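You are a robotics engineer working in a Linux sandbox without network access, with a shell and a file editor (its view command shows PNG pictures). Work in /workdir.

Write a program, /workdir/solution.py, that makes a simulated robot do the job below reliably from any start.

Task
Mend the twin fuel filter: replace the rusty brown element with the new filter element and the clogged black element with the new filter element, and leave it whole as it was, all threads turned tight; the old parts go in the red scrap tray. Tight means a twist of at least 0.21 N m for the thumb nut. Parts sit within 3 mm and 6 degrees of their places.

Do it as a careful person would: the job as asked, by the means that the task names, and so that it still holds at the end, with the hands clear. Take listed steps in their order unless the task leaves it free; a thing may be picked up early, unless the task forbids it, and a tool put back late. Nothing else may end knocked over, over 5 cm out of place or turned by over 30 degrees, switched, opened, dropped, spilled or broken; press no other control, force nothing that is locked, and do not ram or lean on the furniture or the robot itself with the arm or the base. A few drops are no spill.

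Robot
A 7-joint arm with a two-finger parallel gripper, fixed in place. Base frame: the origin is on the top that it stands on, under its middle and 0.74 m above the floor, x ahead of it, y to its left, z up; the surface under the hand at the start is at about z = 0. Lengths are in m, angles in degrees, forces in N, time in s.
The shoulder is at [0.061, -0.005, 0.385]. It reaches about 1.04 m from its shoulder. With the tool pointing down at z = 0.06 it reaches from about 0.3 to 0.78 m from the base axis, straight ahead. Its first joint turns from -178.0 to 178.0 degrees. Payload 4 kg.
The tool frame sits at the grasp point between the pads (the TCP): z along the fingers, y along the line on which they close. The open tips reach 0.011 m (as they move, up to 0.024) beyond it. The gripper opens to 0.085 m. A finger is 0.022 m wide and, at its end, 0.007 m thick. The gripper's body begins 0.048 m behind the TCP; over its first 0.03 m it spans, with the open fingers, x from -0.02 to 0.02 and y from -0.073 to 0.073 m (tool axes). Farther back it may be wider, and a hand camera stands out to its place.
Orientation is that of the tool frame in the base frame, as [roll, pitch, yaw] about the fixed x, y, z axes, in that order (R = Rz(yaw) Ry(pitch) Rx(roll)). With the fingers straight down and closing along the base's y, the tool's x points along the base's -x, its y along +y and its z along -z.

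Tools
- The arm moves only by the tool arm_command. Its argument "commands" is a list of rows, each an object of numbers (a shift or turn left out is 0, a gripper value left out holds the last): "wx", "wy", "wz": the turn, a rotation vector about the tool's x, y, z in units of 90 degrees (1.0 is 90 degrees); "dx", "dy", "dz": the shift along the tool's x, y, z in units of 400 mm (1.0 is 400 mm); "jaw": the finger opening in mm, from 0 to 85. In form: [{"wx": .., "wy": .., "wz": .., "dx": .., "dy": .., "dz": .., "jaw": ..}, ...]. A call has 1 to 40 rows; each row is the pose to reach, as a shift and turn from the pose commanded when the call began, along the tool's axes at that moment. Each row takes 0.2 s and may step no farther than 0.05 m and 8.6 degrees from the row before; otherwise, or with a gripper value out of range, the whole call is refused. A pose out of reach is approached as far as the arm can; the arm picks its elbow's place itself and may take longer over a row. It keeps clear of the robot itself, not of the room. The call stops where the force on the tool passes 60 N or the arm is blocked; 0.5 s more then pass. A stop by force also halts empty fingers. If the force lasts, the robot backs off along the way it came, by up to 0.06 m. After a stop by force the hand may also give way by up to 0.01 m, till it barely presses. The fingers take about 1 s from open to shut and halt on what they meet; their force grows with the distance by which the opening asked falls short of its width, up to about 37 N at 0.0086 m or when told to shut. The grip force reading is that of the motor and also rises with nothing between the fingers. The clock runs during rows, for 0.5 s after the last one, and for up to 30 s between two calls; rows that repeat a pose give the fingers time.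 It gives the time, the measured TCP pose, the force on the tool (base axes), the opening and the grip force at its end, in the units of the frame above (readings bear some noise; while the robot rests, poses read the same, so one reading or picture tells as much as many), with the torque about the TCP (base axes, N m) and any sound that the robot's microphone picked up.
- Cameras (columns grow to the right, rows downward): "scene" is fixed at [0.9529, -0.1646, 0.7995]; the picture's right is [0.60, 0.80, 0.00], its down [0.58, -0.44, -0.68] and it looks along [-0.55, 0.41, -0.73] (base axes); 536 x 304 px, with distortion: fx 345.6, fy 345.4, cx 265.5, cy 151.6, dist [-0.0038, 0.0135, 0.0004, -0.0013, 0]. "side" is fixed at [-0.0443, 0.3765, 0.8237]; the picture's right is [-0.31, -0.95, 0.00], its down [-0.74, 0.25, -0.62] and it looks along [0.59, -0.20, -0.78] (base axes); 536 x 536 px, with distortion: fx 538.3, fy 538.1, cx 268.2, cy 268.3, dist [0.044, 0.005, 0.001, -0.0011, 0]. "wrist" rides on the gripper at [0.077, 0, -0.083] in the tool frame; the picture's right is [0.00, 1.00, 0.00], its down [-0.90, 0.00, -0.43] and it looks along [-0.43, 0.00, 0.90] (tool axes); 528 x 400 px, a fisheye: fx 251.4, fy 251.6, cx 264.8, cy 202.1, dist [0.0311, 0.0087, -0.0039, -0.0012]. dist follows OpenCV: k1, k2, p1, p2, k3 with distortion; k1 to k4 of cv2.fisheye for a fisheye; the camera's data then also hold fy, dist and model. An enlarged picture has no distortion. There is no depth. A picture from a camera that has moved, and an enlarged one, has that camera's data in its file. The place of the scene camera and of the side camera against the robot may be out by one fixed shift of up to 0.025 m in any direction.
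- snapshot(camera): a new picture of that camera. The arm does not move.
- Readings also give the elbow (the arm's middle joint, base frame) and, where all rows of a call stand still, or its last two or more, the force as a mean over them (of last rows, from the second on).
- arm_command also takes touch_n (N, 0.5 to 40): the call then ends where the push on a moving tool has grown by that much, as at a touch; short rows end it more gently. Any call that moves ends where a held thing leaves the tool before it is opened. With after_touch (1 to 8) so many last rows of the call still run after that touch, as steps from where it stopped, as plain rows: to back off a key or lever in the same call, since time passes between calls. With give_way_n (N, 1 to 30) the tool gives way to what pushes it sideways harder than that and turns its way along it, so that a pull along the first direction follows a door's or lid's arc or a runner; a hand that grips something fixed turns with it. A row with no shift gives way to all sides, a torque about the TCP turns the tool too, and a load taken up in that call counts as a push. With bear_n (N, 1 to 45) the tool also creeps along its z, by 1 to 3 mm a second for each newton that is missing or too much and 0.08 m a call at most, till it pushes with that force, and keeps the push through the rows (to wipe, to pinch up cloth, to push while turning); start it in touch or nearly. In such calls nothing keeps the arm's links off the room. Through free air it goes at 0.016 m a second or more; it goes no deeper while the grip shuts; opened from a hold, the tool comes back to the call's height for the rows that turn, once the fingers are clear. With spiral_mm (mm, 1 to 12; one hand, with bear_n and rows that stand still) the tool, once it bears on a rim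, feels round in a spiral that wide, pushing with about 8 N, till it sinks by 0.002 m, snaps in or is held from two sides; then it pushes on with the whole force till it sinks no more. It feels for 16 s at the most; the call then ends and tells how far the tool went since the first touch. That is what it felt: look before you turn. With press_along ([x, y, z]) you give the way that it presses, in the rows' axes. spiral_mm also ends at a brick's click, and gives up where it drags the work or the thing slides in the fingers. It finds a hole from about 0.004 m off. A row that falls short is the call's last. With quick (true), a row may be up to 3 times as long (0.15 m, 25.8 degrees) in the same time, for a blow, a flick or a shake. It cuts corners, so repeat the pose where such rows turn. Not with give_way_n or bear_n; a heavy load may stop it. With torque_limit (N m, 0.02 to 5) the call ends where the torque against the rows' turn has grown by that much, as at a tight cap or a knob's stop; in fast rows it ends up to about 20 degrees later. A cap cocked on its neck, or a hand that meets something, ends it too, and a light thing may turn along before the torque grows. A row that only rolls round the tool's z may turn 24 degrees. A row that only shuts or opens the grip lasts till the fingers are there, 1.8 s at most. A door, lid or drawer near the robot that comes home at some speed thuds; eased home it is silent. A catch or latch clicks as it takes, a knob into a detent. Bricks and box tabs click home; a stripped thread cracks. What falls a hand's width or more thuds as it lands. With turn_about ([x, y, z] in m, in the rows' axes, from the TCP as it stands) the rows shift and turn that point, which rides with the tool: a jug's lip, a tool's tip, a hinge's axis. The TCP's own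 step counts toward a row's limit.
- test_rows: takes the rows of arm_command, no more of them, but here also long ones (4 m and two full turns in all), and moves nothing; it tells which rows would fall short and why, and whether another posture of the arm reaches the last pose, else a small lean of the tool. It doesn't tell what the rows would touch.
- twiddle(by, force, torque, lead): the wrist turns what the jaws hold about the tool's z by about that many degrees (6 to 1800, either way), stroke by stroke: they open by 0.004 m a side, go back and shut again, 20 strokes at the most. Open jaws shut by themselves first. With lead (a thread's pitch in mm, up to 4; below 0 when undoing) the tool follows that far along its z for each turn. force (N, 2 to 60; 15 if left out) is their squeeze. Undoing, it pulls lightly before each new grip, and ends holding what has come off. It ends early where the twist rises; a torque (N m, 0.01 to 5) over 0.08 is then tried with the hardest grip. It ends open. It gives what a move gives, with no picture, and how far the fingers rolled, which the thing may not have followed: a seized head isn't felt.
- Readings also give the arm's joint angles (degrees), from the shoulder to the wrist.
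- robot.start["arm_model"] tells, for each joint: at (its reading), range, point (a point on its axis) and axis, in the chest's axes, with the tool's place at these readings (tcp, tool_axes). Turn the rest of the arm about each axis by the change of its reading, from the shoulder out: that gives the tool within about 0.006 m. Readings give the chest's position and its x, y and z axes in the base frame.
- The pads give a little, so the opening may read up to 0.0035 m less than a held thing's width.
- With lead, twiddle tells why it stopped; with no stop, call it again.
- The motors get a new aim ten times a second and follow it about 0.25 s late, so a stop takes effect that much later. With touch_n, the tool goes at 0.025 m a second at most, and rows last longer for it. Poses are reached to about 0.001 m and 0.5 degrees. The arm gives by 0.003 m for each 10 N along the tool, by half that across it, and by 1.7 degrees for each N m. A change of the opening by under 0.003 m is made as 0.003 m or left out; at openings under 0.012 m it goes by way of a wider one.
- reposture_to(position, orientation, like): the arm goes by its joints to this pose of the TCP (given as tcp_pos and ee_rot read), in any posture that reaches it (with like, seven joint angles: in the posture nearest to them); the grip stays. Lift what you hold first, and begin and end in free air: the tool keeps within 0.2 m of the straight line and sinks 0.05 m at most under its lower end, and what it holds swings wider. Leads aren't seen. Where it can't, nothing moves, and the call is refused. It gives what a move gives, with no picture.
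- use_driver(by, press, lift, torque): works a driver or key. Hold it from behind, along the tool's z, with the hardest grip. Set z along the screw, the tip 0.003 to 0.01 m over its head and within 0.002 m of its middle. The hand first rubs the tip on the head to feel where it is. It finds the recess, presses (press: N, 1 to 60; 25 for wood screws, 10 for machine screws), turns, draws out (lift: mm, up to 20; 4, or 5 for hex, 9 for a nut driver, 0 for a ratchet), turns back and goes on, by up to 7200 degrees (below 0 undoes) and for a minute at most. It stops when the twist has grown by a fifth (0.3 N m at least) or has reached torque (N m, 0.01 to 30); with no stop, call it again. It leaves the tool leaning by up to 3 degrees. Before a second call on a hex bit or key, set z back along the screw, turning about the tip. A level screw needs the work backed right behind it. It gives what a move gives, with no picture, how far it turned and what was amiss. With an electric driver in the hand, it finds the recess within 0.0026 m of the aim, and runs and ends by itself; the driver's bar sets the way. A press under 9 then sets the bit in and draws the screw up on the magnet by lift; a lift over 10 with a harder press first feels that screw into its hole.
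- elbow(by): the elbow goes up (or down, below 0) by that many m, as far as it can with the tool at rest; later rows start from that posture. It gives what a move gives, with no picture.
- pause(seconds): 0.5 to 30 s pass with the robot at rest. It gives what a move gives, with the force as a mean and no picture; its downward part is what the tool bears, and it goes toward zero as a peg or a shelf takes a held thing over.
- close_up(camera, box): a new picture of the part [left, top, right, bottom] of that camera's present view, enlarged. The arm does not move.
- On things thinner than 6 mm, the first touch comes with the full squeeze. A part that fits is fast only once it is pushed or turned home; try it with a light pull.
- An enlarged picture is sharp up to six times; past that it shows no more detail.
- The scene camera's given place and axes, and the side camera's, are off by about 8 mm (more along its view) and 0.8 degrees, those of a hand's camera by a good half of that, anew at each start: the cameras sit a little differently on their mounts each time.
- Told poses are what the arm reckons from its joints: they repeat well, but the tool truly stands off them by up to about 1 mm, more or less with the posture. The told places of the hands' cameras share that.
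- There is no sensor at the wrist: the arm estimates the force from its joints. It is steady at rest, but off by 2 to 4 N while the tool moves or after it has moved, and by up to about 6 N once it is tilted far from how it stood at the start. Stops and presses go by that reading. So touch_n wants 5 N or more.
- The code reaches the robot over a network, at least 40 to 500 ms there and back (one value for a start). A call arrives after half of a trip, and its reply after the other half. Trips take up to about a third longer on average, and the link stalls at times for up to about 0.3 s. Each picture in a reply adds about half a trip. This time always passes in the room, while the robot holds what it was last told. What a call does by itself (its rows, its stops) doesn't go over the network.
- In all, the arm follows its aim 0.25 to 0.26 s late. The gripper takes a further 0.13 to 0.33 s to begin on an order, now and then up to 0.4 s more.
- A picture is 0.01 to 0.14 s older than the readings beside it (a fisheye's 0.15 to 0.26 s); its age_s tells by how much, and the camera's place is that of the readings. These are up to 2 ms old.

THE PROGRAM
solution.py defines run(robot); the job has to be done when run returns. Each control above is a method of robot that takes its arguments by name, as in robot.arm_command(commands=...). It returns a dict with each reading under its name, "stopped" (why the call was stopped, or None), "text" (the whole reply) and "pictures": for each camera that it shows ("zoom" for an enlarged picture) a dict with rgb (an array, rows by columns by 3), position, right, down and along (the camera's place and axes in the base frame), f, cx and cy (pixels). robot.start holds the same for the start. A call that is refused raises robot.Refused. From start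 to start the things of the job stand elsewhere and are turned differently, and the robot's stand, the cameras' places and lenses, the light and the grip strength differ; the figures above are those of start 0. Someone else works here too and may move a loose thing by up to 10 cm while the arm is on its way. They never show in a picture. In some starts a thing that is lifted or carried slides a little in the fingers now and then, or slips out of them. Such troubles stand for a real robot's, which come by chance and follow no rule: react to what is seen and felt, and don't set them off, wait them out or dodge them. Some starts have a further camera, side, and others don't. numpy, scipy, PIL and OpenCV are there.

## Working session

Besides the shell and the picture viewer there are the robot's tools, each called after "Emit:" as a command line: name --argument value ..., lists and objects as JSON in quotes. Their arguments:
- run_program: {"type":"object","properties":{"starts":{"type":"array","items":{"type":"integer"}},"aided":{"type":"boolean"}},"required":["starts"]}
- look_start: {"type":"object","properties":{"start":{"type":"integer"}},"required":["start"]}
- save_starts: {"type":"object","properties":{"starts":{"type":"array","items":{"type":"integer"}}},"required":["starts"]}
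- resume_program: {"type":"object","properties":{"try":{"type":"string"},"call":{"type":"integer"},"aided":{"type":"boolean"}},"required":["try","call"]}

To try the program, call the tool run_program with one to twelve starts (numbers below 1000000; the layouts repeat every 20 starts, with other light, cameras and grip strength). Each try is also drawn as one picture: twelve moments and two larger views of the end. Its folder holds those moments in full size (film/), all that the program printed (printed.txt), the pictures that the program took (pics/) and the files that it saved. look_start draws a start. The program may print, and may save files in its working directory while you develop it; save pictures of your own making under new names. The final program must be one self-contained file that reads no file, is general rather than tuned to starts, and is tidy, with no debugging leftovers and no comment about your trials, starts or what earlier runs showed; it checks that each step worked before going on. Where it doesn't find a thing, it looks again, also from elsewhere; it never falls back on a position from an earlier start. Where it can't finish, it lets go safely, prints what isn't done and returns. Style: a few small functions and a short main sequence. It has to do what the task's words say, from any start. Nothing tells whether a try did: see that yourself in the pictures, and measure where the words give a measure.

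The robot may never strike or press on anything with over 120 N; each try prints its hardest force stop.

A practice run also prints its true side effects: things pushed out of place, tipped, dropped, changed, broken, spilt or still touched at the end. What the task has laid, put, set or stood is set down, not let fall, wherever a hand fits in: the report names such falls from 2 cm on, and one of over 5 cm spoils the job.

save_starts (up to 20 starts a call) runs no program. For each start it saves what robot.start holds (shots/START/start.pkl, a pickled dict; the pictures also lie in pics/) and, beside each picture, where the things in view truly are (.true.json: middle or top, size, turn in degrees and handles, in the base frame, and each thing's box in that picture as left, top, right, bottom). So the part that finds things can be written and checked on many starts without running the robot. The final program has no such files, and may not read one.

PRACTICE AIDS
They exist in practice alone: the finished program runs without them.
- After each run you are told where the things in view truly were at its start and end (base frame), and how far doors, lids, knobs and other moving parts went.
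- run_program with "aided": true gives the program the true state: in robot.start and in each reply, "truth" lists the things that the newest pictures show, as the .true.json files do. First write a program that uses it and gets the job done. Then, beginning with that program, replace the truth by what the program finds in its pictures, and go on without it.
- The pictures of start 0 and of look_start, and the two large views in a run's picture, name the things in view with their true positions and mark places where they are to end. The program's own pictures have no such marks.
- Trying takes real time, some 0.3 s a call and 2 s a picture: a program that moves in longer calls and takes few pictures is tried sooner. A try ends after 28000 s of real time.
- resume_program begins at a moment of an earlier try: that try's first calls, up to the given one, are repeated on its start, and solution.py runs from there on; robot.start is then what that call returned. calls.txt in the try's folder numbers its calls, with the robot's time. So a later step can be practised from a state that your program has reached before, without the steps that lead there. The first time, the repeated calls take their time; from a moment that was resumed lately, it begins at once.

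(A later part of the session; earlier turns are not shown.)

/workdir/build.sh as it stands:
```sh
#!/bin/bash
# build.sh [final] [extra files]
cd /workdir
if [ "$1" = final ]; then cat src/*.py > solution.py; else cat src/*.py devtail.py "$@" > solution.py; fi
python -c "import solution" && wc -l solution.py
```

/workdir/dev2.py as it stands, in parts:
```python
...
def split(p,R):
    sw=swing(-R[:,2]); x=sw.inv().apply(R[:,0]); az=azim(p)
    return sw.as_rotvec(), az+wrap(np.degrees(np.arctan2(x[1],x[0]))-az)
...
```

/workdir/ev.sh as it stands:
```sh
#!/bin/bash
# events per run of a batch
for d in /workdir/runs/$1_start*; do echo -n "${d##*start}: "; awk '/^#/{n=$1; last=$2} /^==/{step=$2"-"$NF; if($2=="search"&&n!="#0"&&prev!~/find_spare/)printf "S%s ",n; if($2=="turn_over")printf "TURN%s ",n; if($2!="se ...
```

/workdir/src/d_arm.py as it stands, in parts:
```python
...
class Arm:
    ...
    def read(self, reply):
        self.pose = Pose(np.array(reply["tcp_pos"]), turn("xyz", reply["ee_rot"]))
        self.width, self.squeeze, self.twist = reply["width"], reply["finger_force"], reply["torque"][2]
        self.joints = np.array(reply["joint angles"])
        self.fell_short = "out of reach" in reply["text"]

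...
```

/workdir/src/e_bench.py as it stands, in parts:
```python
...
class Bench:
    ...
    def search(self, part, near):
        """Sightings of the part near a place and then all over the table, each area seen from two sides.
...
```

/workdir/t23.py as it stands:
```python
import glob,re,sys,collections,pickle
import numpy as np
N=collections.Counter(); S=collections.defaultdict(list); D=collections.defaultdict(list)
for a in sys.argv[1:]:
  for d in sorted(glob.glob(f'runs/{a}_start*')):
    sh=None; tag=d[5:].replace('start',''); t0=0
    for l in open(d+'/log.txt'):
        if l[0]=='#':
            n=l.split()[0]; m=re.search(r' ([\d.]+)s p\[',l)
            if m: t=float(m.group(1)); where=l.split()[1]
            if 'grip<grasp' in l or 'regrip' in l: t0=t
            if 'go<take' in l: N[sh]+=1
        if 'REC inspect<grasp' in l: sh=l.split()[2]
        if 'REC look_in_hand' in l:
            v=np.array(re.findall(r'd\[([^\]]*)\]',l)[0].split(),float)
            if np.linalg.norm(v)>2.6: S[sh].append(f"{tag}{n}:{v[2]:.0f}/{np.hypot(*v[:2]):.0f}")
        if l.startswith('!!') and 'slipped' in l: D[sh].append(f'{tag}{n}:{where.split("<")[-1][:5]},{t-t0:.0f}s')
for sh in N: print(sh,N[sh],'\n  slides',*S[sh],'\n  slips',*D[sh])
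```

```bash
cd /workdir && cat src/c_vision.py; ./build.sh; df -h /workdir | tail -1; ls runs | wc -l; du -sh runs
```

```text
# ---------------------------------------------------------------- finding shapes in pictures

FAINT_EDGE = 0.025
REACHES = (8, 8, 6, 4, 3, 2, 2)
WIDE_REACHES = (14, 12, 10, *REACHES)


def sample(image, pixels):
    """Bilinear values of an image at an array of pixels; zero outside of it."""
    if pixels.size == 0:
        return np.zeros(pixels.shape[:-1] + image.shape[2:])
    grid = pixels.reshape(len(pixels), -1, 2).astype(np.float32)
    return cv2.remap(image, grid, None, cv2.INTER_LINEAR).reshape(pixels.shape[:-1] + image.shape[2:])


def edge_tensor(rgb, blur):
    """Products (xx, xy, yy) of the gradient of log brightness, summed over the colours."""
    level = np.log(cv2.GaussianBlur(rgb, (0, 0), blur) + 20)
    gx, gy = cv2.Sobel(level, -1, 1, 0, scale=0.125), cv2.Sobel(level, -1, 0, 1, scale=0.125)
    return np.dstack([(gx * gx).sum(2), (gx * gy).sum(2), (gy * gy).sum(2)])


def even_weights(points, spread):
    """Weights, 1 on average, that make a stretch of outline count the same however many points crowd on it."""
    weights = 1 / np.exp(-0.5 * (norm(points[:, None] - points) / spread) ** 2).sum(axis=1)
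    return weights * len(weights) / max(weights.sum(), 1e-9)


def visible_edges(eye, bodies, others=()):
    """Points and tangents of the bodies' edges that neither they nor `others` cover."""
    curves = [(body, *body.shape.edges(body.local(eye))) for body in bodies]
    points, tangents = joined([(body.point(on), along @ body.R.T) for body, on, along in curves])
    sights = unit(eye - points)
    rays = points[:, None] + sights[:, None] * np.r_[0.8, 1.5, 3, 5, 8:170:6][:, None] * MM
    seen = np.ones(len(points), bool)
    for body in (*bodies, *others):
        offsets = body.p - points
        near = seen & (norm(offsets) ** 2 - np.maximum((offsets * sights).sum(axis=1), 0) ** 2 < body.size ** 2)
        if near.any():
            seen[near] = body.distance(rays[near]).min(axis=1) > -0.2 * MM
    return points[seen], tangents[seen]


class View:
    """A picture of the wrist camera, taken with the tool at the pose `tool`."""

    def __init__(self, picture, tool):
        self.rgb = np.asarray(picture["rgb"], np.float32)
        self.camera = Pose(np.array(picture["position"]), np.array([picture[k] for k in ("right", "down", "along")]).T)
        self.f, self.centre = picture["f"], np.array([picture["cx"], picture["cy"]])
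        self.fisheye = picture["dist"] if picture.get("model") == "fisheye" else None
        self.tool = tool
        self.tensor = edge_tensor(self.rgb, 1.0)
        self.clear = np.ones(self.rgb.shape[:2], np.float32)

    def correct(self, mount):
        """Shift and turn the camera by a mounting error, given in the tool's axes."""
        self.camera = self.camera.moved(self.tool.R @ mount[:3], rotation(self.tool.R @ mount[3:]))

    def pixels(self, seen):
        """The pixels of points that are given in the camera's axes."""
        if self.fisheye is None:
            return self.centre + self.f * seen[..., :2] / np.maximum(seen[..., 2:], 0.005)
        angle = np.arctan2(norm(seen[..., :2]), seen[..., 2])[..., None]
        return self.centre + self.f * unit(seen[..., :2]) * angle * np.polyval([*self.fisheye[::-1], 1], angle ** 2)

    def project(self, points):
        return self.pixels(self.camera.local(points))

    def pixel_size(self, point):
        return norm(point - self.camera.p) / self.f

    def shows(self, points):
        return sample(self.clear, self.project(points)) > 0.99

    def hide(self, bodies):
        """Leave out what these bodies cover."""
        for body in bodies:
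            if self.camera.local(body.p)[2] > 0.02:
                cv2.fillConvexPoly(self.clear, cv2.convexHull(self.project(body.corners).astype(np.int32)), 0)

    def outline(self, bodies, others=()):
        """Points, pixels and picture normals of the bodies' edges, as far as the picture shows them."""
        points, tangents = visible_edges(self.camera.p, bodies, others)
        points, tangents = (x[self.shows(points)] for x in (points, tangents))
        pixels = self.project(points)
        along = unit(self.project(points + 0.1 * MM * tangents) - pixels)
        return points, pixels, np.c_[-along[:, 1], along[:, 0]]

    def nearest_edges(self, pixels, normals, reach):
        """For each pixel, the offset along its normal to the likeliest edge, and that edge's quality."""
        offsets = np.arange(-np.ceil(reach) - 1, np.ceil(reach) + 2)
        xx, xy, yy = np.moveaxis(sample(self.tensor, pixels[:, None] + offsets[:, None] * normals[:, None]), 2, 0)
        nx, ny = normals[:, :1], normals[:, 1:]
        power = np.maximum(xx * nx * nx + 2 * xy * nx * ny + yy * ny * ny, 0)
        quality = (power / (power + 6 * (xx + yy - power) + FAINT_EDGE ** 2))[:, 1:-1]
        before, here, after = np.sqrt(power[:, :-2]), np.sqrt(power[:, 1:-1]), np.sqrt(power[:, 2:])
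        quality = quality * ((here >= before) & (here > after))
        nearness = np.exp(-0.7 * (offsets[1:-1] / reach) ** 2)
        best = np.arange(len(pixels)), np.argmax(quality * here ** 0.25 * nearness, axis=1)
        bend = np.maximum(2 * here - before - after, 1e-9)
        return offsets[1:-1][best[1]] + np.clip((after - before)[best] / bend[best] / 2, -0.5, 0.5), quality[best]

    def match(self, bodies, others=()):
        """The share of the bodies' outline that the picture confirms.

        A short outline proves less, and so do edges that all run the same way."""
        _, pixels, normals = self.outline(bodies, others)
        scale = self.pixel_size(bodies[0].p)
        slack = max(0.8, 0.35 * MM / scale)
        offsets, quality = self.nearest_edges(pixels, normals, 2 * slack)
        ways = circle(1, 0 * UP, 16)[0][:8, :2]
        weights = 2 * (ways @ normals.T) ** 2 * even_weights(pixels * scale, bodies[0].size / 15)
        shares = (weights @ (quality * np.exp(-0.5 * (offsets / slack) ** 2)) + 15) / (weights.sum(axis=1) + 75)
        return min(np.average(shares, weights=weights.sum(axis=1) + 75), 2 * shares.min())

    def scan(self, guesses, span, cell):
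        """Slide each guess, a list of bodies, by up to `span` either way, square to the tool's axis.

        The picture is rectified to a grid of `cell`. Gives each guess's score and its best place."""
        eye = Pose(self.camera.p, swing(UP, -self.tool.axis))
        centre, outlines = eye.local(guesses[0][0].p), []
        for bodies in guesses:
            points, tangents = visible_edges(eye.p, bodies)
            on, ahead = (p[:, :2] * centre[2] / np.minimum(p[:, 2:], -0.03) - centre[:2]
                         for p in (eye.local(points), eye.local(points + MM * tangents)))
            outlines.append((on, unit(ahead - on)))
        half, free = int(max(np.abs(on).max() for on, _ in outlines) / cell) + 1, int(np.ceil(span / cell))
        ticks = np.arange(-half - free, half + free + 1) * cell
        grid = eye.point(centre + np.stack(np.broadcast_arrays(ticks, ticks[:, None], 0), axis=-1))
        xx, xy, yy = cv2.split(edge_tensor(sample(self.rgb, self.project(grid)), 1.1))
        clear = cv2.erode(self.shows(grid).astype(np.float32), np.ones((5, 5)))
        directions = np.dstack([xx - yy, 2 * xy]) * (clear / (xx + yy + (2 * FAINT_EDGE) ** 2))[..., None]
        found = []
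        for bodies, (on, along) in zip(guesses, outlines):
            template, (x, y) = np.zeros((2 * half + 1, 2 * half + 1, 2), np.float32), along.T
            weights = even_weights(on, bodies[0].size / 15)[:, None] / len(on)
            np.add.at(template, tuple(np.rint(on.T[::-1] / cell).astype(int) + half), weights * np.c_[y * y - x * x, -2 * x * y])
            _, score, _, spot = cv2.minMaxLoc(cv2.matchTemplate(directions, template, cv2.TM_CCORR))
            shift = eye.R[:, :2] @ (np.array(spot) - free) * cell * eye.local(bodies[0].p)[2] / centre[2]
            found.append((score, [body.moved(shift) for body in bodies]))
        return found


def ranked(scored):
    return sorted(scored, key=lambda entry: -entry[0])


def leeway(shift, turned, axes=np.eye(3)):
    """The weight of a pose guess that is good to `shift` mm along and `turned` degrees about some axes."""
    spread = np.r_[np.array(shift) * MM, np.radians(turned)]
    both = np.kron(np.eye(2), axes)
    return both @ np.diag(spread ** -2.0) @ both.T


def edge_equations(view, bodies, others, reach):
    """Weighted linear equations, in pixels, for a small motion of the bodies and of the camera's mount."""
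    points, pixels, normals = view.outline(bodies, others)
    offsets, quality = view.nearest_edges(pixels, normals, reach)
    nudged = view.project(points[:, None] + 0.1 * MM * np.eye(3)) - pixels[:, None]
    slope = (nudged * normals[:, None]).sum(axis=2) / (0.1 * MM)
    rows = np.c_[slope, np.cross(points - bodies[0].p, slope),
                 -slope @ view.tool.R, np.cross(slope, points - view.camera.p) @ view.tool.R]
    weight = np.sqrt(quality / (1 + (2.5 * offsets / reach) ** 2)) / reach
    return rows * weight[:, None], offsets * weight


def fit(views, bodies, prior, others=(), reaches=REACHES, mount_prior=None):
    """Move the bodies, as one, until their outlines lie on the pictures' edges.

    With `mount_prior` the views' camera mounting is adjusted too. Gives the bodies and that adjustment."""
    size = 6 if mount_prior is None else 12
    weight, total = np.zeros((size, size)), np.zeros(size)
    weight[:6, :6] = prior
    if mount_prior is not None:
        weight[6:, 6:] = mount_prior
    for reach in reaches:
        rows, offsets = joined([edge_equations(view, bodies, others, reach) for view in views])
        rows = rows[:, :size]
        step = np.linalg.solve(rows.T @ rows + weight, rows.T @ offsets - weight @ total)
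        total += step
        bodies = [body.moved(step[:3], rotation(step[3:6]), bodies[0].p) for body in bodies]
        if mount_prior is not None:
            for view in views:
                view.correct(step[6:])
    return bodies, total[6:]


def recognise(view, guesses, span, prior, others=()):
    """The best match of a single body within `span` of any of the guesses, as (match, body).

    The body keeps the axis of a guess unless another one matches clearly better."""
    def fitted(start, weight=prior):
        bodies = fit([view], [start], weight, others)[0]
        return view.match(bodies, others), bodies[0]

    cell = max(guesses[0].shape.radius / 35, 0.5 * MM, view.pixel_size(guesses[0].p))
    found = [bodies[0] for _, bodies in ranked(view.scan([[guess] for guess in guesses], span, cell))]
    starts = [guesses[0], *found[:5]]
    for quarters in range(3):
        starts += [body for body in found[5:] if body.quarters == quarters][:3]
    body = ranked(map(fitted, starts))[0][1]
    nudged = [body.moved(view.camera.R @ shift * MM, rotation(np.radians(pitch) * view.tool.R[:, 1]))
              for shift in ([0, 0, 0], [0, -1, 0], [0, 1, 0], [0, 0, -4], [0, 0, 4]) for pitch in (0, -4, 4)]
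    match, body = ranked(map(fitted, nudged))[0]
    axis = min((guess.axis for guess in guesses), key=lambda axis: angle_between(axis, body.axis))
    plain = fitted(body.moved(0, swing(body.axis, axis)), prior + leeway([99] * 3, [0.01, 0.01, 99], swing(UP, axis)))
    return plain if plain[0] > match - 0.06 else (match, body)
1431 solution.py
/dev/vda        252G   12G   70G  15% /
91
11G	runs
```

Emit:
run_program --starts '[23,58,10,16,18,21,31,37,40,41,48,60]' --aided true

```text
start 23: the program ran to its end; ended at 1101 s after 499 calls; force stops 0; side effects: none; picture: runs/021_start23/film.png
truly, at the start (base frame, m): clamp bar middle [0.43, 0.255, 0.155], turned 0.0 degrees; new filter element middle [0.196, 0.341, 0.043], turned -38.0 degrees; filter bowl middle [0.384, 0.255, 0.134], turned 0.0 degrees; new filter element middle [0.361, 0.445, 0.038], turned -153.0 degrees; filter bowl middle [0.476, 0.255, 0.134], turned 0.0 degrees; thumb nut middle [0.384, 0.255, 0.167], turned 0.0 degrees; thumb nut middle [0.476, 0.255, 0.167], turned 0.0 degrees; rusty brown element middle [0.384, 0.255, 0.094], turned 0.0 degrees; clogged black element middle [0.476, 0.255, 0.094], turned 0.0 degrees; scrap top [0.675, 0.33, 0.016], turned 0.0 degrees; leaflet middle [0.432, 0.608, 0.133], turned -2.0 degrees; twin filter head middle [0.43, 0.255, 0.095], turned 0.0 degrees; filter board middle [0.43, 0.295, 0.007], turned 0.0 degrees
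truly, at the end (base frame, m): clamp bar middle [0.43, 0.255, 0.155], turned 0.0 degrees; new filter element middle [0.477, 0.255, 0.094], turned -152.0 degrees; filter bowl middle [0.385, 0.255, 0.133], turned 13.0 degrees; new filter element middle [0.385, 0.255, 0.094], turned -6.0 degrees; filter bowl middle [0.477, 0.255, 0.133], turned -2.0 degrees; thumb nut middle [0.384, 0.255, 0.167], turned 69.0 degrees; thumb nut middle [0.476, 0.255, 0.167], turned 66.0 degrees; rusty brown element middle [0.623, 0.351, 0.046], turned 79.0 degrees; clogged black element middle [0.661, 0.308, 0.046], turned 31.0 degrees; scrap top [0.68, 0.33, 0.016], turned -1.0 degrees; red scrap tray middle [0.68, 0.33, 0.026], turned -1.0 degrees; twin filter head middle [0.43, 0.255, 0.095], turned 0.0 degrees; filter board middle [0.43, 0.295, 0.007], turned 0.0 degrees; leaflet middle [0.432, 0.608, 0.133], turned -2.0 degrees

start 58: the program ran to its end; ended at 1102 s after 590 calls; force stops 0; side effects: none; picture: runs/021_start58/film.png
truly, at the start (base frame, m): clamp bar middle [0.48, 0.255, 0.155], turned 0.0 degrees; new filter element middle [0.457, 0.405, 0.042], turned 129.0 degrees; filter bowl middle [0.434, 0.255, 0.134], turned 0.0 degrees; new filter element middle [0.321, 0.296, 0.044], turned 74.0 degrees; filter bowl middle [0.526, 0.255, 0.134], turned 0.0 degrees; thumb nut middle [0.434, 0.255, 0.167], turned 0.0 degrees; thumb nut middle [0.526, 0.255, 0.167], turned 0.0 degrees; rusty brown element middle [0.434, 0.255, 0.094], turned 0.0 degrees; clogged black element middle [0.526, 0.255, 0.094], turned 0.0 degrees; scrap top [0.725, 0.33, 0.016], turned 0.0 degrees
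truly, at the end (base frame, m): clamp bar middle [0.48, 0.256, 0.155], turned 0.0 degrees; new filter element middle [0.526, 0.256, 0.094], turned -109.0 degrees; filter bowl middle [0.434, 0.256, 0.133], turned -1.0 degrees; new filter element middle [0.435, 0.256, 0.094], turned 119.0 degrees; filter bowl middle [0.526, 0.256, 0.133], turned -3.0 degrees; thumb nut middle [0.435, 0.256, 0.167], turned 47.0 degrees; thumb nut middle [0.527, 0.256, 0.167], turned 99.0 degrees; rusty brown element middle [0.669, 0.355, 0.046], turned 69.0 degrees; clogged black element middle [0.711, 0.308, 0.046], turned -15.0 degrees; scrap top [0.725, 0.33, 0.016], turned 0.0 degrees; red scrap tray middle [0.725, 0.33, 0.026], turned 0.0 degrees; twin filter head middle [0.481, 0.256, 0.095], turned 0.0 degrees; filter board middle [0.48, 0.295, 0.007], turned 0.0 degrees; leaflet middle [0.543, 0.606, 0.133], turned 6.0 degrees

start 10: the program ran to its end; ended at 1134 s after 507 calls; force stops 0; side effects: none; picture: runs/021_start10/film.png
truly, at the start (base frame, m): clamp bar middle [0.48, 0.255, 0.155], turned 0.0 degrees; new filter element middle [0.487, 0.348, 0.042], turned 180.0 degrees; filter bowl middle [0.434, 0.255, 0.134], turned 0.0 degrees; new filter element middle [0.223, 0.428, 0.042], turned -170.0 degrees; filter bowl middle [0.526, 0.255, 0.134], turned 0.0 degrees; thumb nut middle [0.434, 0.255, 0.167], turned 0.0 degrees; thumb nut middle [0.526, 0.255, 0.167], turned 0.0 degrees; rusty brown element middle [0.434, 0.255, 0.094], turned 0.0 degrees; clogged black element middle [0.526, 0.255, 0.094], turned 0.0 degrees; scrap top [0.725, 0.33, 0.016], turned 0.0 degrees; twin filter head middle [0.48, 0.255, 0.095], turned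 0.0 degrees; filter board middle [0.48, 0.295, 0.007], turned 0.0 degrees; leaflet middle [0.596, 0.575, 0.133], turned -6.0 degrees
truly, at the end (base frame, m): clamp bar middle [0.48, 0.255, 0.155], turned 0.0 degrees; new filter element middle [0.526, 0.255, 0.094], turned 135.0 degrees; filter bowl middle [0.435, 0.255, 0.133], turned 0.0 degrees; new filter element middle [0.435, 0.255, 0.094], turned -79.0 degrees; filter bowl middle [0.527, 0.254, 0.133], turned -1.0 degrees; thumb nut middle [0.435, 0.255, 0.167], turned 59.0 degrees; thumb nut middle [0.527, 0.255, 0.167], turned 63.0 degrees; rusty brown element middle [0.668, 0.353, 0.046], turned 75.0 degrees; clogged black element middle [0.711, 0.308, 0.046], turned -14.0 degrees; scrap top [0.725, 0.33, 0.016], turned 0.0 degrees; red scrap tray middle [0.725, 0.33, 0.026], turned 0.0 degrees; leaflet middle [0.596, 0.575, 0.133], turned -6.0 degrees; twin filter head middle [0.481, 0.255, 0.095], turned 0.0 degrees; filter board middle [0.48, 0.295, 0.007], turned 0.0 degrees

start 16: the program ran to its end; ended at 1000 s after 526 calls; force stops 0; side effects: none; picture: runs/021_start16/film.png
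truly, at the start (base frame, m): clamp bar middle [0.484, -0.124, 0.155], turned -45.0 degrees; new filter element middle [0.524, 0.02, 0.042], turned 155.0 degrees; filter bowl middle [0.452, -0.091, 0.134], turned -45.0 degrees; new filter element middle [0.362, 0.202, 0.042], turned -138.0 degrees; filter bowl middle [0.517, -0.156, 0.134], turned -45.0 degrees; thumb nut middle [0.452, -0.091, 0.167], turned -45.0 degrees; thumb nut middle [0.517, -0.156, 0.167], turned -45.0 degrees; rusty brown element middle [0.452, -0.091, 0.094], turned -45.0 degrees; clogged black element middle [0.517, -0.156, 0.094], turned -45.0 degrees; scrap top [0.711, -0.244, 0.016], turned -45.0 degrees; twin filter head middle [0.484, -0.124, 0.095], turned -45.0 degrees; leaflet middle [0.643, 0.172, 0.133], turned -40.0 degrees; filter board middle [0.513, -0.096, 0.007], turned -45.0 degrees
truly, at the end (base frame, m): clamp bar middle [0.483, -0.124, 0.155], turned -45.0 degrees; new filter element middle [0.452, -0.093, 0.094], turned -131.0 degrees; filter bowl middle [0.451, -0.092, 0.133], turned -65.0 degrees; new filter element middle [0.517, -0.157, 0.094], turned -138.0 degrees; filter bowl middle [0.516, -0.157, 0.133], turned -49.0 degrees; thumb nut middle [0.452, -0.092, 0.167], turned 23.0 degrees; thumb nut middle [0.517, -0.157, 0.167], turned 68.0 degrees; rusty brown element middle [0.687, -0.187, 0.046], turned 30.0 degrees; clogged black element middle [0.684, -0.251, 0.046], turned -87.0 degrees; scrap top [0.711, -0.244, 0.016], turned -45.0 degrees; red scrap tray middle [0.711, -0.244, 0.026], turned -45.0 degrees; twin filter head middle [0.484, -0.125, 0.095], turned -45.0 degrees; filter board middle [0.513, -0.096, 0.007], turned -45.0 degrees

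start 18: the program ran to its end; ended at 1044 s after 497 calls; force stops 0; side effects: none; picture: runs/021_start18/film.png
truly, at the start (base frame, m): clamp bar middle [0.48, 0.255, 0.155], turned 0.0 degrees; new filter element middle [0.457, 0.405, 0.042], turned 129.0 degrees; filter bowl middle [0.434, 0.255, 0.134], turned 0.0 degrees; new filter element middle [0.321, 0.296, 0.044], turned 74.0 degrees; filter bowl middle [0.526, 0.255, 0.134], turned 0.0 degrees; thumb nut middle [0.434, 0.255, 0.167], turned 0.0 degrees; thumb nut middle [0.526, 0.255, 0.167], turned 0.0 degrees; rusty brown element middle [0.434, 0.255, 0.094], turned 0.0 degrees; clogged black element middle [0.526, 0.255, 0.094], turned 0.0 degrees; scrap top [0.725, 0.33, 0.016], turned 0.0 degrees
truly, at the end (base frame, m): clamp bar middle [0.48, 0.256, 0.155], turned 0.0 degrees; new filter element middle [0.526, 0.255, 0.094], turned -109.0 degrees; filter bowl middle [0.434, 0.256, 0.133], turned -4.0 degrees; new filter element middle [0.434, 0.255, 0.094], turned 119.0 degrees; filter bowl middle [0.526, 0.256, 0.133], turned -1.0 degrees; thumb nut middle [0.434, 0.255, 0.167], turned 72.0 degrees; thumb nut middle [0.526, 0.255, 0.167], turned 73.0 degrees; rusty brown element middle [0.668, 0.354, 0.046], turned 75.0 degrees; clogged black element middle [0.712, 0.308, 0.046], turned -15.0 degrees; scrap top [0.725, 0.331, 0.016], turned 0.0 degrees; red scrap tray middle [0.725, 0.331, 0.026], turned 0.0 degrees; twin filter head middle [0.48, 0.255, 0.095], turned 0.0 degrees; filter board middle [0.48, 0.295, 0.007], turned 0.0 degrees; leaflet middle [0.543, 0.606, 0.133], turned 6.0 degrees

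start 21: the program ran to its end; ended at 69 s after 22 calls; force stops 0; side effects: none; picture: runs/021_start21/film.png
truly, at the start (base frame, m): clamp bar middle [0.48, 0.205, 0.155], turned 0.0 degrees; new filter element middle [0.222, 0.25, 0.044], turned 70.0 degrees; filter bowl middle [0.434, 0.205, 0.134], turned 0.0 degrees; new filter element middle [0.225, 0.377, 0.042], turned -89.0 degrees; filter bowl middle [0.526, 0.205, 0.134], turned 0.0 degrees; thumb nut middle [0.434, 0.205, 0.167], turned 0.0 degrees; thumb nut middle [0.526, 0.205, 0.167], turned 0.0 degrees; rusty brown element middle [0.434, 0.205, 0.094], turned 0.0 degrees; clogged black element middle [0.526, 0.205, 0.094], turned 0.0 degrees; scrap top [0.725, 0.28, 0.016], turned 0.0 degrees
truly, at the end (base frame, m): clamp bar middle [0.48, 0.205, 0.155], turned 0.0 degrees; new filter element middle [0.222, 0.25, 0.044], turned 70.0 degrees; filter bowl middle [0.434, 0.205, 0.134], turned 0.0 degrees; new filter element middle [0.225, 0.377, 0.042], turned -89.0 degrees; filter bowl middle [0.526, 0.205, 0.134], turned 0.0 degrees; thumb nut middle [0.434, 0.205, 0.167], turned 0.0 degrees; thumb nut middle [0.526, 0.205, 0.167], turned 0.0 degrees; rusty brown element middle [0.434, 0.205, 0.094], turned 0.0 degrees; clogged black element middle [0.526, 0.205, 0.094], turned 0.0 degrees; scrap top [0.725, 0.28, 0.016], turned 0.0 degrees; twin filter head middle [0.48, 0.205, 0.095], turned 0.0 degrees; filter board middle [0.48, 0.245, 0.007], turned 0.0 degrees; leaflet middle [0.489, 0.519, 0.133], turned -2.0 degrees
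CRASH IndexError('list index out of range')

start 31: the program ran to its end; ended at 1035 s after 529 calls; force stops 0; side effects: none; picture: runs/021_start31/film.png
truly, at the start (base frame, m): clamp bar middle [0.48, 0.255, 0.155], turned 0.0 degrees; new filter element middle [0.225, 0.281, 0.044], turned 148.0 degrees; filter bowl middle [0.434, 0.255, 0.134], turned 0.0 degrees; new filter element middle [0.439, 0.385, 0.042], turned -70.0 degrees; filter bowl middle [0.526, 0.255, 0.134], turned 0.0 degrees; thumb nut middle [0.434, 0.255, 0.167], turned 0.0 degrees; thumb nut middle [0.526, 0.255, 0.167], turned 0.0 degrees; rusty brown element middle [0.434, 0.255, 0.094], turned 0.0 degrees; clogged black element middle [0.526, 0.255, 0.094], turned 0.0 degrees; scrap top [0.725, 0.33, 0.016], turned 0.0 degrees; twin filter head middle [0.48, 0.255, 0.095], turned 0.0 degrees
truly, at the end (base frame, m): clamp bar middle [0.478, 0.256, 0.155], turned 0.0 degrees; new filter element middle [0.524, 0.256, 0.094], turned 27.0 degrees; filter bowl middle [0.433, 0.256, 0.133], turned -1.0 degrees; new filter element middle [0.433, 0.256, 0.094], turned -115.0 degrees; filter bowl middle [0.524, 0.256, 0.133], turned -12.0 degrees; thumb nut middle [0.432, 0.256, 0.167], turned 36.0 degrees; thumb nut middle [0.524, 0.256, 0.167], turned 3.0 degrees; rusty brown element middle [0.671, 0.354, 0.046], turned 75.0 degrees; clogged black element middle [0.711, 0.308, 0.046], turned -14.0 degrees; red scrap tray middle [0.725, 0.33, 0.026], turned 0.0 degrees; twin filter head middle [0.478, 0.256, 0.095], turned 0.0 degrees; filter board middle [0.48, 0.295, 0.007], turned 0.0 degrees

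start 37: the program ran to its end; ended at 1030 s after 536 calls; force stops 0; side effects: none; picture: runs/021_start37/film.png
truly, at the start (base frame, m): clamp bar middle [0.484, -0.124, 0.155], turned -45.0 degrees; new filter element middle [0.511, 0.007, 0.042], turned -67.0 degrees; filter bowl middle [0.452, -0.091, 0.134], turned -45.0 degrees; new filter element middle [0.337, -0.033, 0.044], turned 110.0 degrees; filter bowl middle [0.517, -0.156, 0.133], turned -45.0 degrees; thumb nut middle [0.452, -0.091, 0.167], turned -45.0 degrees; thumb nut middle [0.517, -0.156, 0.167], turned -45.0 degrees; rusty brown element middle [0.452, -0.091, 0.094], turned -45.0 degrees; clogged black element middle [0.517, -0.156, 0.094], turned -45.0 degrees; scrap top [0.711, -0.244, 0.016], turned -45.0 degrees
truly, at the end (base frame, m): clamp bar middle [0.483, -0.124, 0.155], turned -45.0 degrees; new filter element middle [0.451, -0.091, 0.094], turned 7.0 degrees; filter bowl middle [0.45, -0.092, 0.133], turned -45.0 degrees; new filter element middle [0.516, -0.156, 0.094], turned 154.0 degrees; filter bowl middle [0.515, -0.156, 0.133], turned -46.0 degrees; thumb nut middle [0.451, -0.091, 0.167], turned 5.0 degrees; thumb nut middle [0.516, -0.157, 0.167], turned 29.0 degrees; rusty brown element middle [0.689, -0.188, 0.046], turned 30.0 degrees; clogged black element middle [0.68, -0.245, 0.046], turned -15.0 degrees; scrap top [0.71, -0.244, 0.016], turned -45.0 degrees; red scrap tray middle [0.71, -0.244, 0.026], turned -45.0 degrees; twin filter head middle [0.483, -0.124, 0.095], turned -45.0 degrees; filter board middle [0.512, -0.096, 0.007], turned -45.0 degrees

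start 40: the program ran to its end; ended at 1116 s after 540 calls; force stops 0; side effects: none; picture: runs/021_start40/film.png
truly, at the start (base frame, m): clamp bar middle [0.48, 0.205, 0.155], turned 0.0 degrees; new filter element middle [0.386, 0.374, 0.042], turned -61.0 degrees; filter bowl middle [0.434, 0.205, 0.134], turned 0.0 degrees; new filter element middle [0.218, 0.285, 0.043], turned -56.0 degrees; filter bowl middle [0.526, 0.205, 0.134], turned 0.0 degrees; thumb nut middle [0.434, 0.205, 0.167], turned 0.0 degrees; thumb nut middle [0.526, 0.205, 0.167], turned 0.0 degrees; rusty brown element middle [0.434, 0.205, 0.094], turned 0.0 degrees; clogged black element middle [0.526, 0.205, 0.094], turned 0.0 degrees; scrap top [0.725, 0.28, 0.016], turned 0.0 degrees
truly, at the end (base frame, m): clamp bar middle [0.479, 0.202, 0.155], turned 0.0 degrees; new filter element middle [0.433, 0.202, 0.094], turned -29.0 degrees; filter bowl middle [0.434, 0.202, 0.133], turned 16.0 degrees; new filter element middle [0.525, 0.202, 0.094], turned -137.0 degrees; filter bowl middle [0.526, 0.202, 0.133], turned 1.0 degrees; thumb nut middle [0.433, 0.202, 0.167], turned -22.0 degrees; thumb nut middle [0.525, 0.203, 0.167], turned 0.0 degrees; rusty brown element middle [0.669, 0.303, 0.046], turned 75.0 degrees; clogged black element middle [0.71, 0.254, 0.046], turned -30.0 degrees; scrap top [0.725, 0.279, 0.016], turned 0.0 degrees; red scrap tray middle [0.725, 0.279, 0.026], turned 0.0 degrees; twin filter head middle [0.479, 0.203, 0.095], turned 0.0 degrees; filter board middle [0.48, 0.244, 0.007], turned 0.0 degrees

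start 41: the program ran to its end; ended at 52 s after 19 calls; force stops 0; side effects: none; picture: runs/021_start41/film.png
truly, at the start (base frame, m): clamp bar middle [0.48, 0.205, 0.155], turned 0.0 degrees; new filter element middle [0.222, 0.25, 0.044], turned 70.0 degrees; filter bowl middle [0.434, 0.205, 0.134], turned 0.0 degrees; new filter element middle [0.225, 0.377, 0.042], turned -89.0 degrees; filter bowl middle [0.526, 0.205, 0.134], turned 0.0 degrees; thumb nut middle [0.434, 0.205, 0.167], turned 0.0 degrees; thumb nut middle [0.526, 0.205, 0.167], turned 0.0 degrees; rusty brown element middle [0.434, 0.205, 0.094], turned 0.0 degrees; clogged black element middle [0.526, 0.205, 0.094], turned 0.0 degrees; scrap top [0.725, 0.28, 0.016], turned 0.0 degrees; twin filter head middle [0.48, 0.205, 0.095], turned 0.0 degrees; filter board middle [0.48, 0.245, 0.007], turned 0.0 degrees
truly, at the end (base frame, m): clamp bar middle [0.48, 0.205, 0.155], turned 0.0 degrees; new filter element middle [0.222, 0.25, 0.044], turned 70.0 degrees; filter bowl middle [0.434, 0.205, 0.134], turned 0.0 degrees; new filter element middle [0.225, 0.377, 0.042], turned -89.0 degrees; filter bowl middle [0.526, 0.205, 0.134], turned 0.0 degrees; thumb nut middle [0.434, 0.205, 0.167], turned 0.0 degrees; thumb nut middle [0.526, 0.205, 0.167], turned 0.0 degrees; rusty brown element middle [0.434, 0.205, 0.094], turned 0.0 degrees; clogged black element middle [0.526, 0.205, 0.094], turned 0.0 degrees; scrap top [0.725, 0.28, 0.016], turned 0.0 degrees; twin filter head middle [0.48, 0.205, 0.095], turned 0.0 degrees; filter board middle [0.48, 0.245, 0.007], turned 0.0 degrees; leaflet middle [0.489, 0.519, 0.133], turned -2.0 degrees
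CRASH IndexError('list index out of range')

start 48: the program ran to its end; ended at 1164 s after 523 calls; force stops 0; side effects: none; picture: runs/021_start48/film.png
truly, at the start (base frame, m): clamp bar middle [0.484, -0.124, 0.155], turned -45.0 degrees; new filter element middle [0.33, 0.035, 0.044], turned -52.0 degrees; filter bowl middle [0.452, -0.091, 0.134], turned -45.0 degrees; new filter element middle [0.377, 0.252, 0.038], turned 146.0 degrees; filter bowl middle [0.517, -0.156, 0.134], turned -45.0 degrees; thumb nut middle [0.452, -0.091, 0.167], turned -45.0 degrees; thumb nut middle [0.517, -0.156, 0.167], turned -45.0 degrees; rusty brown element middle [0.452, -0.091, 0.094], turned -45.0 degrees; clogged black element middle [0.517, -0.156, 0.094], turned -45.0 degrees; scrap top [0.711, -0.244, 0.016], turned -45.0 degrees
truly, at the end (base frame, m): clamp bar middle [0.485, -0.124, 0.155], turned -45.0 degrees; new filter element middle [0.452, -0.091, 0.094], turned -35.0 degrees; filter bowl middle [0.452, -0.091, 0.133], turned -45.0 degrees; new filter element middle [0.517, -0.156, 0.094], turned -179.0 degrees; filter bowl middle [0.517, -0.156, 0.133], turned -57.0 degrees; thumb nut middle [0.451, -0.091, 0.167], turned -10.0 degrees; thumb nut middle [0.516, -0.156, 0.167], turned 29.0 degrees; rusty brown element middle [0.686, -0.187, 0.046], turned 30.0 degrees; clogged black element middle [0.684, -0.248, 0.046], turned 0.0 degrees; scrap top [0.711, -0.244, 0.016], turned -45.0 degrees; red scrap tray middle [0.711, -0.244, 0.026], turned -45.0 degrees; leaflet middle [0.768, 0.013, 0.133], turned -45.0 degrees; twin filter head middle [0.484, -0.123, 0.095], turned -45.0 degrees; filter board middle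 [0.513, -0.095, 0.007], turned -45.0 degrees

start 60: the program ran to its end; ended at 958 s after 489 calls; force stops 0; side effects: none; picture: runs/021_start60/film.png
truly, at the start (base frame, m): clamp bar middle [0.48, 0.205, 0.155], turned 0.0 degrees; new filter element middle [0.386, 0.374, 0.042], turned -61.0 degrees; filter bowl middle [0.434, 0.205, 0.134], turned 0.0 degrees; new filter element middle [0.218, 0.285, 0.043], turned -56.0 degrees; filter bowl middle [0.526, 0.205, 0.134], turned 0.0 degrees; thumb nut middle [0.434, 0.205, 0.167], turned 0.0 degrees; thumb nut middle [0.526, 0.205, 0.167], turned 0.0 degrees; rusty brown element middle [0.434, 0.205, 0.094], turned 0.0 degrees; clogged black element middle [0.526, 0.205, 0.094], turned 0.0 degrees; scrap top [0.725, 0.28, 0.016], turned 0.0 degrees
truly, at the end (base frame, m): clamp bar middle [0.48, 0.207, 0.155], turned 0.0 degrees; new filter element middle [0.435, 0.207, 0.094], turned 44.0 degrees; filter bowl middle [0.435, 0.207, 0.133], turned -1.0 degrees; new filter element middle [0.528, 0.206, 0.094], turned -161.0 degrees; filter bowl middle [0.527, 0.207, 0.133], turned 0.0 degrees; thumb nut middle [0.435, 0.206, 0.167], turned 61.0 degrees; thumb nut middle [0.527, 0.206, 0.167], turned 100.0 degrees; rusty brown element middle [0.669, 0.305, 0.046], turned 75.0 degrees; clogged black element middle [0.712, 0.257, 0.046], turned -15.0 degrees; scrap top [0.725, 0.281, 0.016], turned 0.0 degrees; red scrap tray middle [0.725, 0.281, 0.026], turned 0.0 degrees; twin filter head middle [0.481, 0.206, 0.095], turned 0.0 degrees; filter board middle [0.48, 0.245, 0.007], turned 0.0 degrees
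```

```bash
cd /workdir; tail -25 runs/021_start21/log.txt | cut -c1-220; echo; tail -16 runs/021_start41/log.txt | cut -c1-220; ./ev.sh 021
```

```text
  File "solution.py", line 1428, in run
    try: _run(_Proxy(robot, *(REPLAY or ())))
         ~~~~^^^^^^^^^^^^^^^^^^^^^^^^^^^^^^^^
  File "solution.py", line 1350, in run
    action(part)
    ~~~~~~^^^^^^
  File "solution.py", line 1413, in _g
    r = f(self, *a, **k)
  File "solution.py", line 1296, in find_spare
    part.body = next(self.bench.search(part, self.bench.board.point([-0.17, 0.06, 0])), None)
                ~~~~^^^^^^^^^^^^^^^^^^^^^^^^^^^^^^^^^^^^^^^^^^^^^^^^^^^^^^^^^^^^^^^^^^^^^^^^^
  File "solution.py", line 961, in search
    match, body = self.inspect(part, guess)
                  ~~~~~~~~~~~~^^^^^^^^^^^^^
  File "solution.py", line 919, in inspect
    match, body = recognise(view, guesses, 0.02, LOOSE, taller)
                  ~~~~~~~~~^^^^^^^^^^^^^^^^^^^^^^^^^^^^^^^^^^^^
  File "solution.py", line 1400, in recognise
    args = dict(guesses=[nof(g) for g in guesses], span=a[0], prior=a[1], others=[nof(o) for o in (a[2] if len(a) > 2 else ())], who=_sys._getframe(1).f_code.co_name + '<' + _sys._getframe(2).f_code.co_name)
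                                                                                  ~~~^^^
  File "solution.py", line 1399, in <lambda>
    nof = lambda x: ([k for k, v in globals().items() if v is x.shape][0], x.p, x.R)
                     ~~~~~~~~~~~~~~~~~~~~~~~~~~~~~~~~~~~~~~~~~~~~~~~~~^^^
IndexError: list index out of range
END

    part.body = next(self.bench.search(part, self.bench.board.point([-0.17, 0.06, 0])), None)
                ~~~~^^^^^^^^^^^^^^^^^^^^^^^^^^^^^^^^^^^^^^^^^^^^^^^^^^^^^^^^^^^^^^^^^^^^^^^^^
  File "solution.py", line 961, in search
    match, body = self.inspect(part, guess)
                  ~~~~~~~~~~~~^^^^^^^^^^^^^
  File "solution.py", line 919, in inspect
    match, body = recognise(view, guesses, 0.02, LOOSE, taller)
                  ~~~~~~~~~^^^^^^^^^^^^^^^^^^^^^^^^^^^^^^^^^^^^
  File "solution.py", line 1400, in recognise
    args = dict(guesses=[nof(g) for g in guesses], span=a[0], prior=a[1], others=[nof(o) for o in (a[2] if len(a) > 2 else ())], who=_sys._getframe(1).f_code.co_name + '<' + _sys._getframe(2).f_code.co_name)
                                                                                  ~~~^^^
  File "solution.py", line 1399, in <lambda>
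    nof = lambda x: ([k for k, v in globals().items() if v is x.shape][0], x.p, x.R)
                     ~~~~~~~~~~~~~~~~~~~~~~~~~~~~~~~~~~~~~~~~~~~~~~~~~^^^
IndexError: list index out of range
END
10: [#214 fit-element go<travel: slipped] S#216 
16: [#165 take_off-bowl go<take: slipped] [#263 fit-bowl look_at<inspect<grasp: first bowl is not between the fingers] S#267 
18: spiral#246 
21: Traceback (most recent call last): 
23: 
31: [#171 take_off-bowl go<take: slipped] spiral#304 [#315 fit-bar look_at<inspect<grasp: clamp bar is not between the fingers] S#319 
37: [#234 fit-element go<take: slipped] S#236 
40: [#221 fit-element go<travel: slipped] S#223 [#254 fit-element go<take: slipped] S#256 [#289 fit-bowl go<take: slipped] S#291 
41: Traceback (most recent call last): 
48: face face [#280 fit-bowl go<travel: slipped] S#282 [#294 fit-bowl go<take: slipped] S#296 
58: [#297 fit-bar go<take: slipped] S#299 [#332 fit-nut go<take: slipped] S#334 
60: 
```

```bash
cd /workdir && sed -i 's/nof = lambda x: (\[k for k, v in globals().items() if v is x.shape\]\[0\]/nof = lambda x: (([k for k, v in globals().items() if v is x.shape] + ["ROBOT_FOOT.shape"])[0]/' devtail.py && grep -n "nof = " devtail.py && cp -r src src_bak_d && timeout 200 python t23.py 021 | tail -30; cat sm.sh; cat x_drop.py
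```

```text
44:    nof = lambda x: (([k for k, v in globals().items() if v is x.shape] + ["ROBOT_FOOT.shape"])[0], x.p, x.R)
NUT 41 
  slides 021_10#329:-4/2 021_31#68:-4/0 021_31#125:-7/2 
  slips 021_58#332:take,1s
BAR 21 
  slides 
  slips 021_58#297:take,2s
BOWL 45 
  slides 021_31#183:-5/0 
  slips 021_16#165:take,1s 021_31#171:take,2s 021_40#289:take,2s 021_48#280:trave,4s 021_48#294:take,2s
OLD_ELEMENT 20 
  slides 
  slips
NEW_ELEMENT 24 
  slides 021_58#238:-3/1 
  slips 021_10#214:trave,4s 021_37#234:take,2s 021_40#221:trave,4s 021_40#254:take,1s
#!/bin/bash
# summary of a run log: sm.sh run [from] [to] [all]
awk -v a=${2:-0} -v b=${3:-99999} -v all=${4:-0} '/^#/{n=substr($1,2)+0; if(all&&n>=a&&n<=b&&$2!~/^look_at/)print; next} n>=a&&n<=b{print n,$0}' /workdir/runs/${1/_/_start}/log.txt | sed -E 's/ +/ /g; s/\[ /[/g; s/ \]/]/g; s/REC //; s/_ELEMENT//; s/ tilt / t/g; s/ yaw / y/g; s/inspect<//; s/look_in_hand</H:/; s/ [0-9.]+s$//; s/stopped: the force on the tool changed.*/TOUCH/; s/, /,/g' | cut -c1-${5:-200}
# dev only: let parts fall at random moments of a carry to practise the recovery
_send = Arm.send
_D = {'rng': None, 'left': 3}
def send(self, steps, jaw=None, **limits):
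    if _D['rng'] is None: _D['rng'] = np.random.default_rng(int(self.lens.f * 1e4) + SEED)
    f = _sys._getframe(1); names = []
    while f: names.append(f.f_code.co_name); f = f.f_back
    if ('travel' in names or 'carry' in names) and ('set_down' in names or 'put_on_stud' in names) and 'turn_over' not in names and 'withdraw' not in names and _D['left'] and _D['rng'].random() < PDROP:
        _D['left'] -= 1
        k = int(_D['rng'].integers(0, len(steps)))
        keys, units = ("dx", "dy", "dz", "wx", "wy", "wz"), np.repeat([0.4, np.pi / 2], 3)
        rows = [dict(zip(keys, (s / units).tolist()), **({'jaw': self.width * 1000 + 6} if i >= k else {})) for i, s in enumerate(steps[:k + 4])]
        self.read(self.robot.arm_command(commands=rows))
        self.robot.pause(seconds=1)
        raise Slip('DEV DROP')
    return _send(self, steps, jaw, **limits)
Arm.send = send
send.__code__ = send.__code__.replace(co_name='send')
SEED, PDROP = 2, 0.2
```

```bash
cd /workdir && cat > t26.py <<'EOF'
import sys,glob,re
import numpy as np
for d in sorted(glob.glob(f'runs/{sys.argv[1]}_start*')):
    try: L=open(d+'/log.txt').read().split('\n')
    except: continue
    out=[];cur=None;strokes=[]
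    for l in L:
        if l.startswith('== tighten'):
            if strokes: out.append(strokes)
            strokes=[];cur=None
        if 'feel_round' in l:
            T=float(re.search(r' T(-?[\d.]+)',l).group(1)); w=float(re.search(r' w([\d.]+)',l).group(1))
            k='idle' if w>33 else 'on'
            if cur is None or cur[0]!=k: cur=[k,[]]; strokes.append(cur)
            cur[1].append(T)
    if strokes: out.append(strokes)
    for s in out:
        txt=[]
        for a,b in zip(s[::2],s[1::2]):
            t=np.array(b[1])-np.mean(a[1]); txt.append(f'n{len(t)} mean {t.mean():.2f} last {np.round(t[-6:],2).tolist()}')
        print(d[-8:],len(txt),' | '.join(txt[-1:]))
EOF
timeout 100 python t26.py 021; for s in 10 16 31 37 40 48 58; do cat runs/021_start$s/printed.txt | head -3; done; ls runs/021_start40 | grep -v pkl
```

```text
_start10 1 n18 mean 0.11 last [0.06, 0.26, 0.49, 0.34, 0.1, 0.45]
_start10 1 n20 mean 0.16 last [0.08, 0.21, 0.4, 0.4, 0.62, 0.66]
_start16 1 n26 mean 0.13 last [0.27, -0.09, 0.46, 0.22, 0.01, 0.5]
_start16 1 n21 mean 0.09 last [0.06, 0.01, 0.43, 0.31, -0.07, 0.44]
_start18 1 n17 mean 0.13 last [0.1, 0.36, 0.38, 0.37, 0.49, 0.54]
_start18 1 n19 mean 0.12 last [0.11, 0.14, 0.38, 0.5, 0.35, 0.59]
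_start23 1 n21 mean 0.13 last [0.12, 0.26, 0.41, 0.1, 0.18, 0.51]
_start23 1 n23 mean 0.08 last [0.39, 0.32, 0.54, 0.23, -0.05, 0.49]
_start31 1 n18 mean 0.17 last [0.14, 0.32, 0.24, 0.4, 0.5, 0.44]
_start31 1 n17 mean 0.13 last [0.0, 0.16, 0.21, 0.31, 0.45, 0.6]
_start37 2 n4 mean 0.32 last [0.43, 0.25, 0.12, 0.48]
_start37 1 n25 mean 0.08 last [0.1, 0.1, 0.3, 0.14, -0.01, 0.44]
_start40 1 n17 mean 0.00 last [-0.09, -0.1, 0.08, 0.31, 0.53, 0.45]
_start40 1 n20 mean 0.16 last [0.32, 0.28, 0.39, 0.31, 0.42, 0.56]
_start48 1 n17 mean 0.11 last [0.08, 0.09, 0.24, 0.39, 0.45, 0.59]
_start48 1 n16 mean 0.17 last [0.16, 0.26, 0.15, 0.07, 0.45, 0.57]
_start58 1 n23 mean 0.13 last [0.09, 0.37, 0.34, 0.14, 0.48, 0.48]
_start58 3 n14 mean 0.28 last [0.19, 0.19, 0.4, 0.1, 0.3, 0.47]
_start60 1 n17 mean 0.07 last [0.01, 0.19, 0.46, 0.25, 0.1, 0.5]
_start60 1 n16 mean 0.11 last [0.03, 0.15, 0.26, -0.09, 0.49, 0.43]
calls.txt
film
film.png
log.txt
pics
printed.txt
solution.py
```

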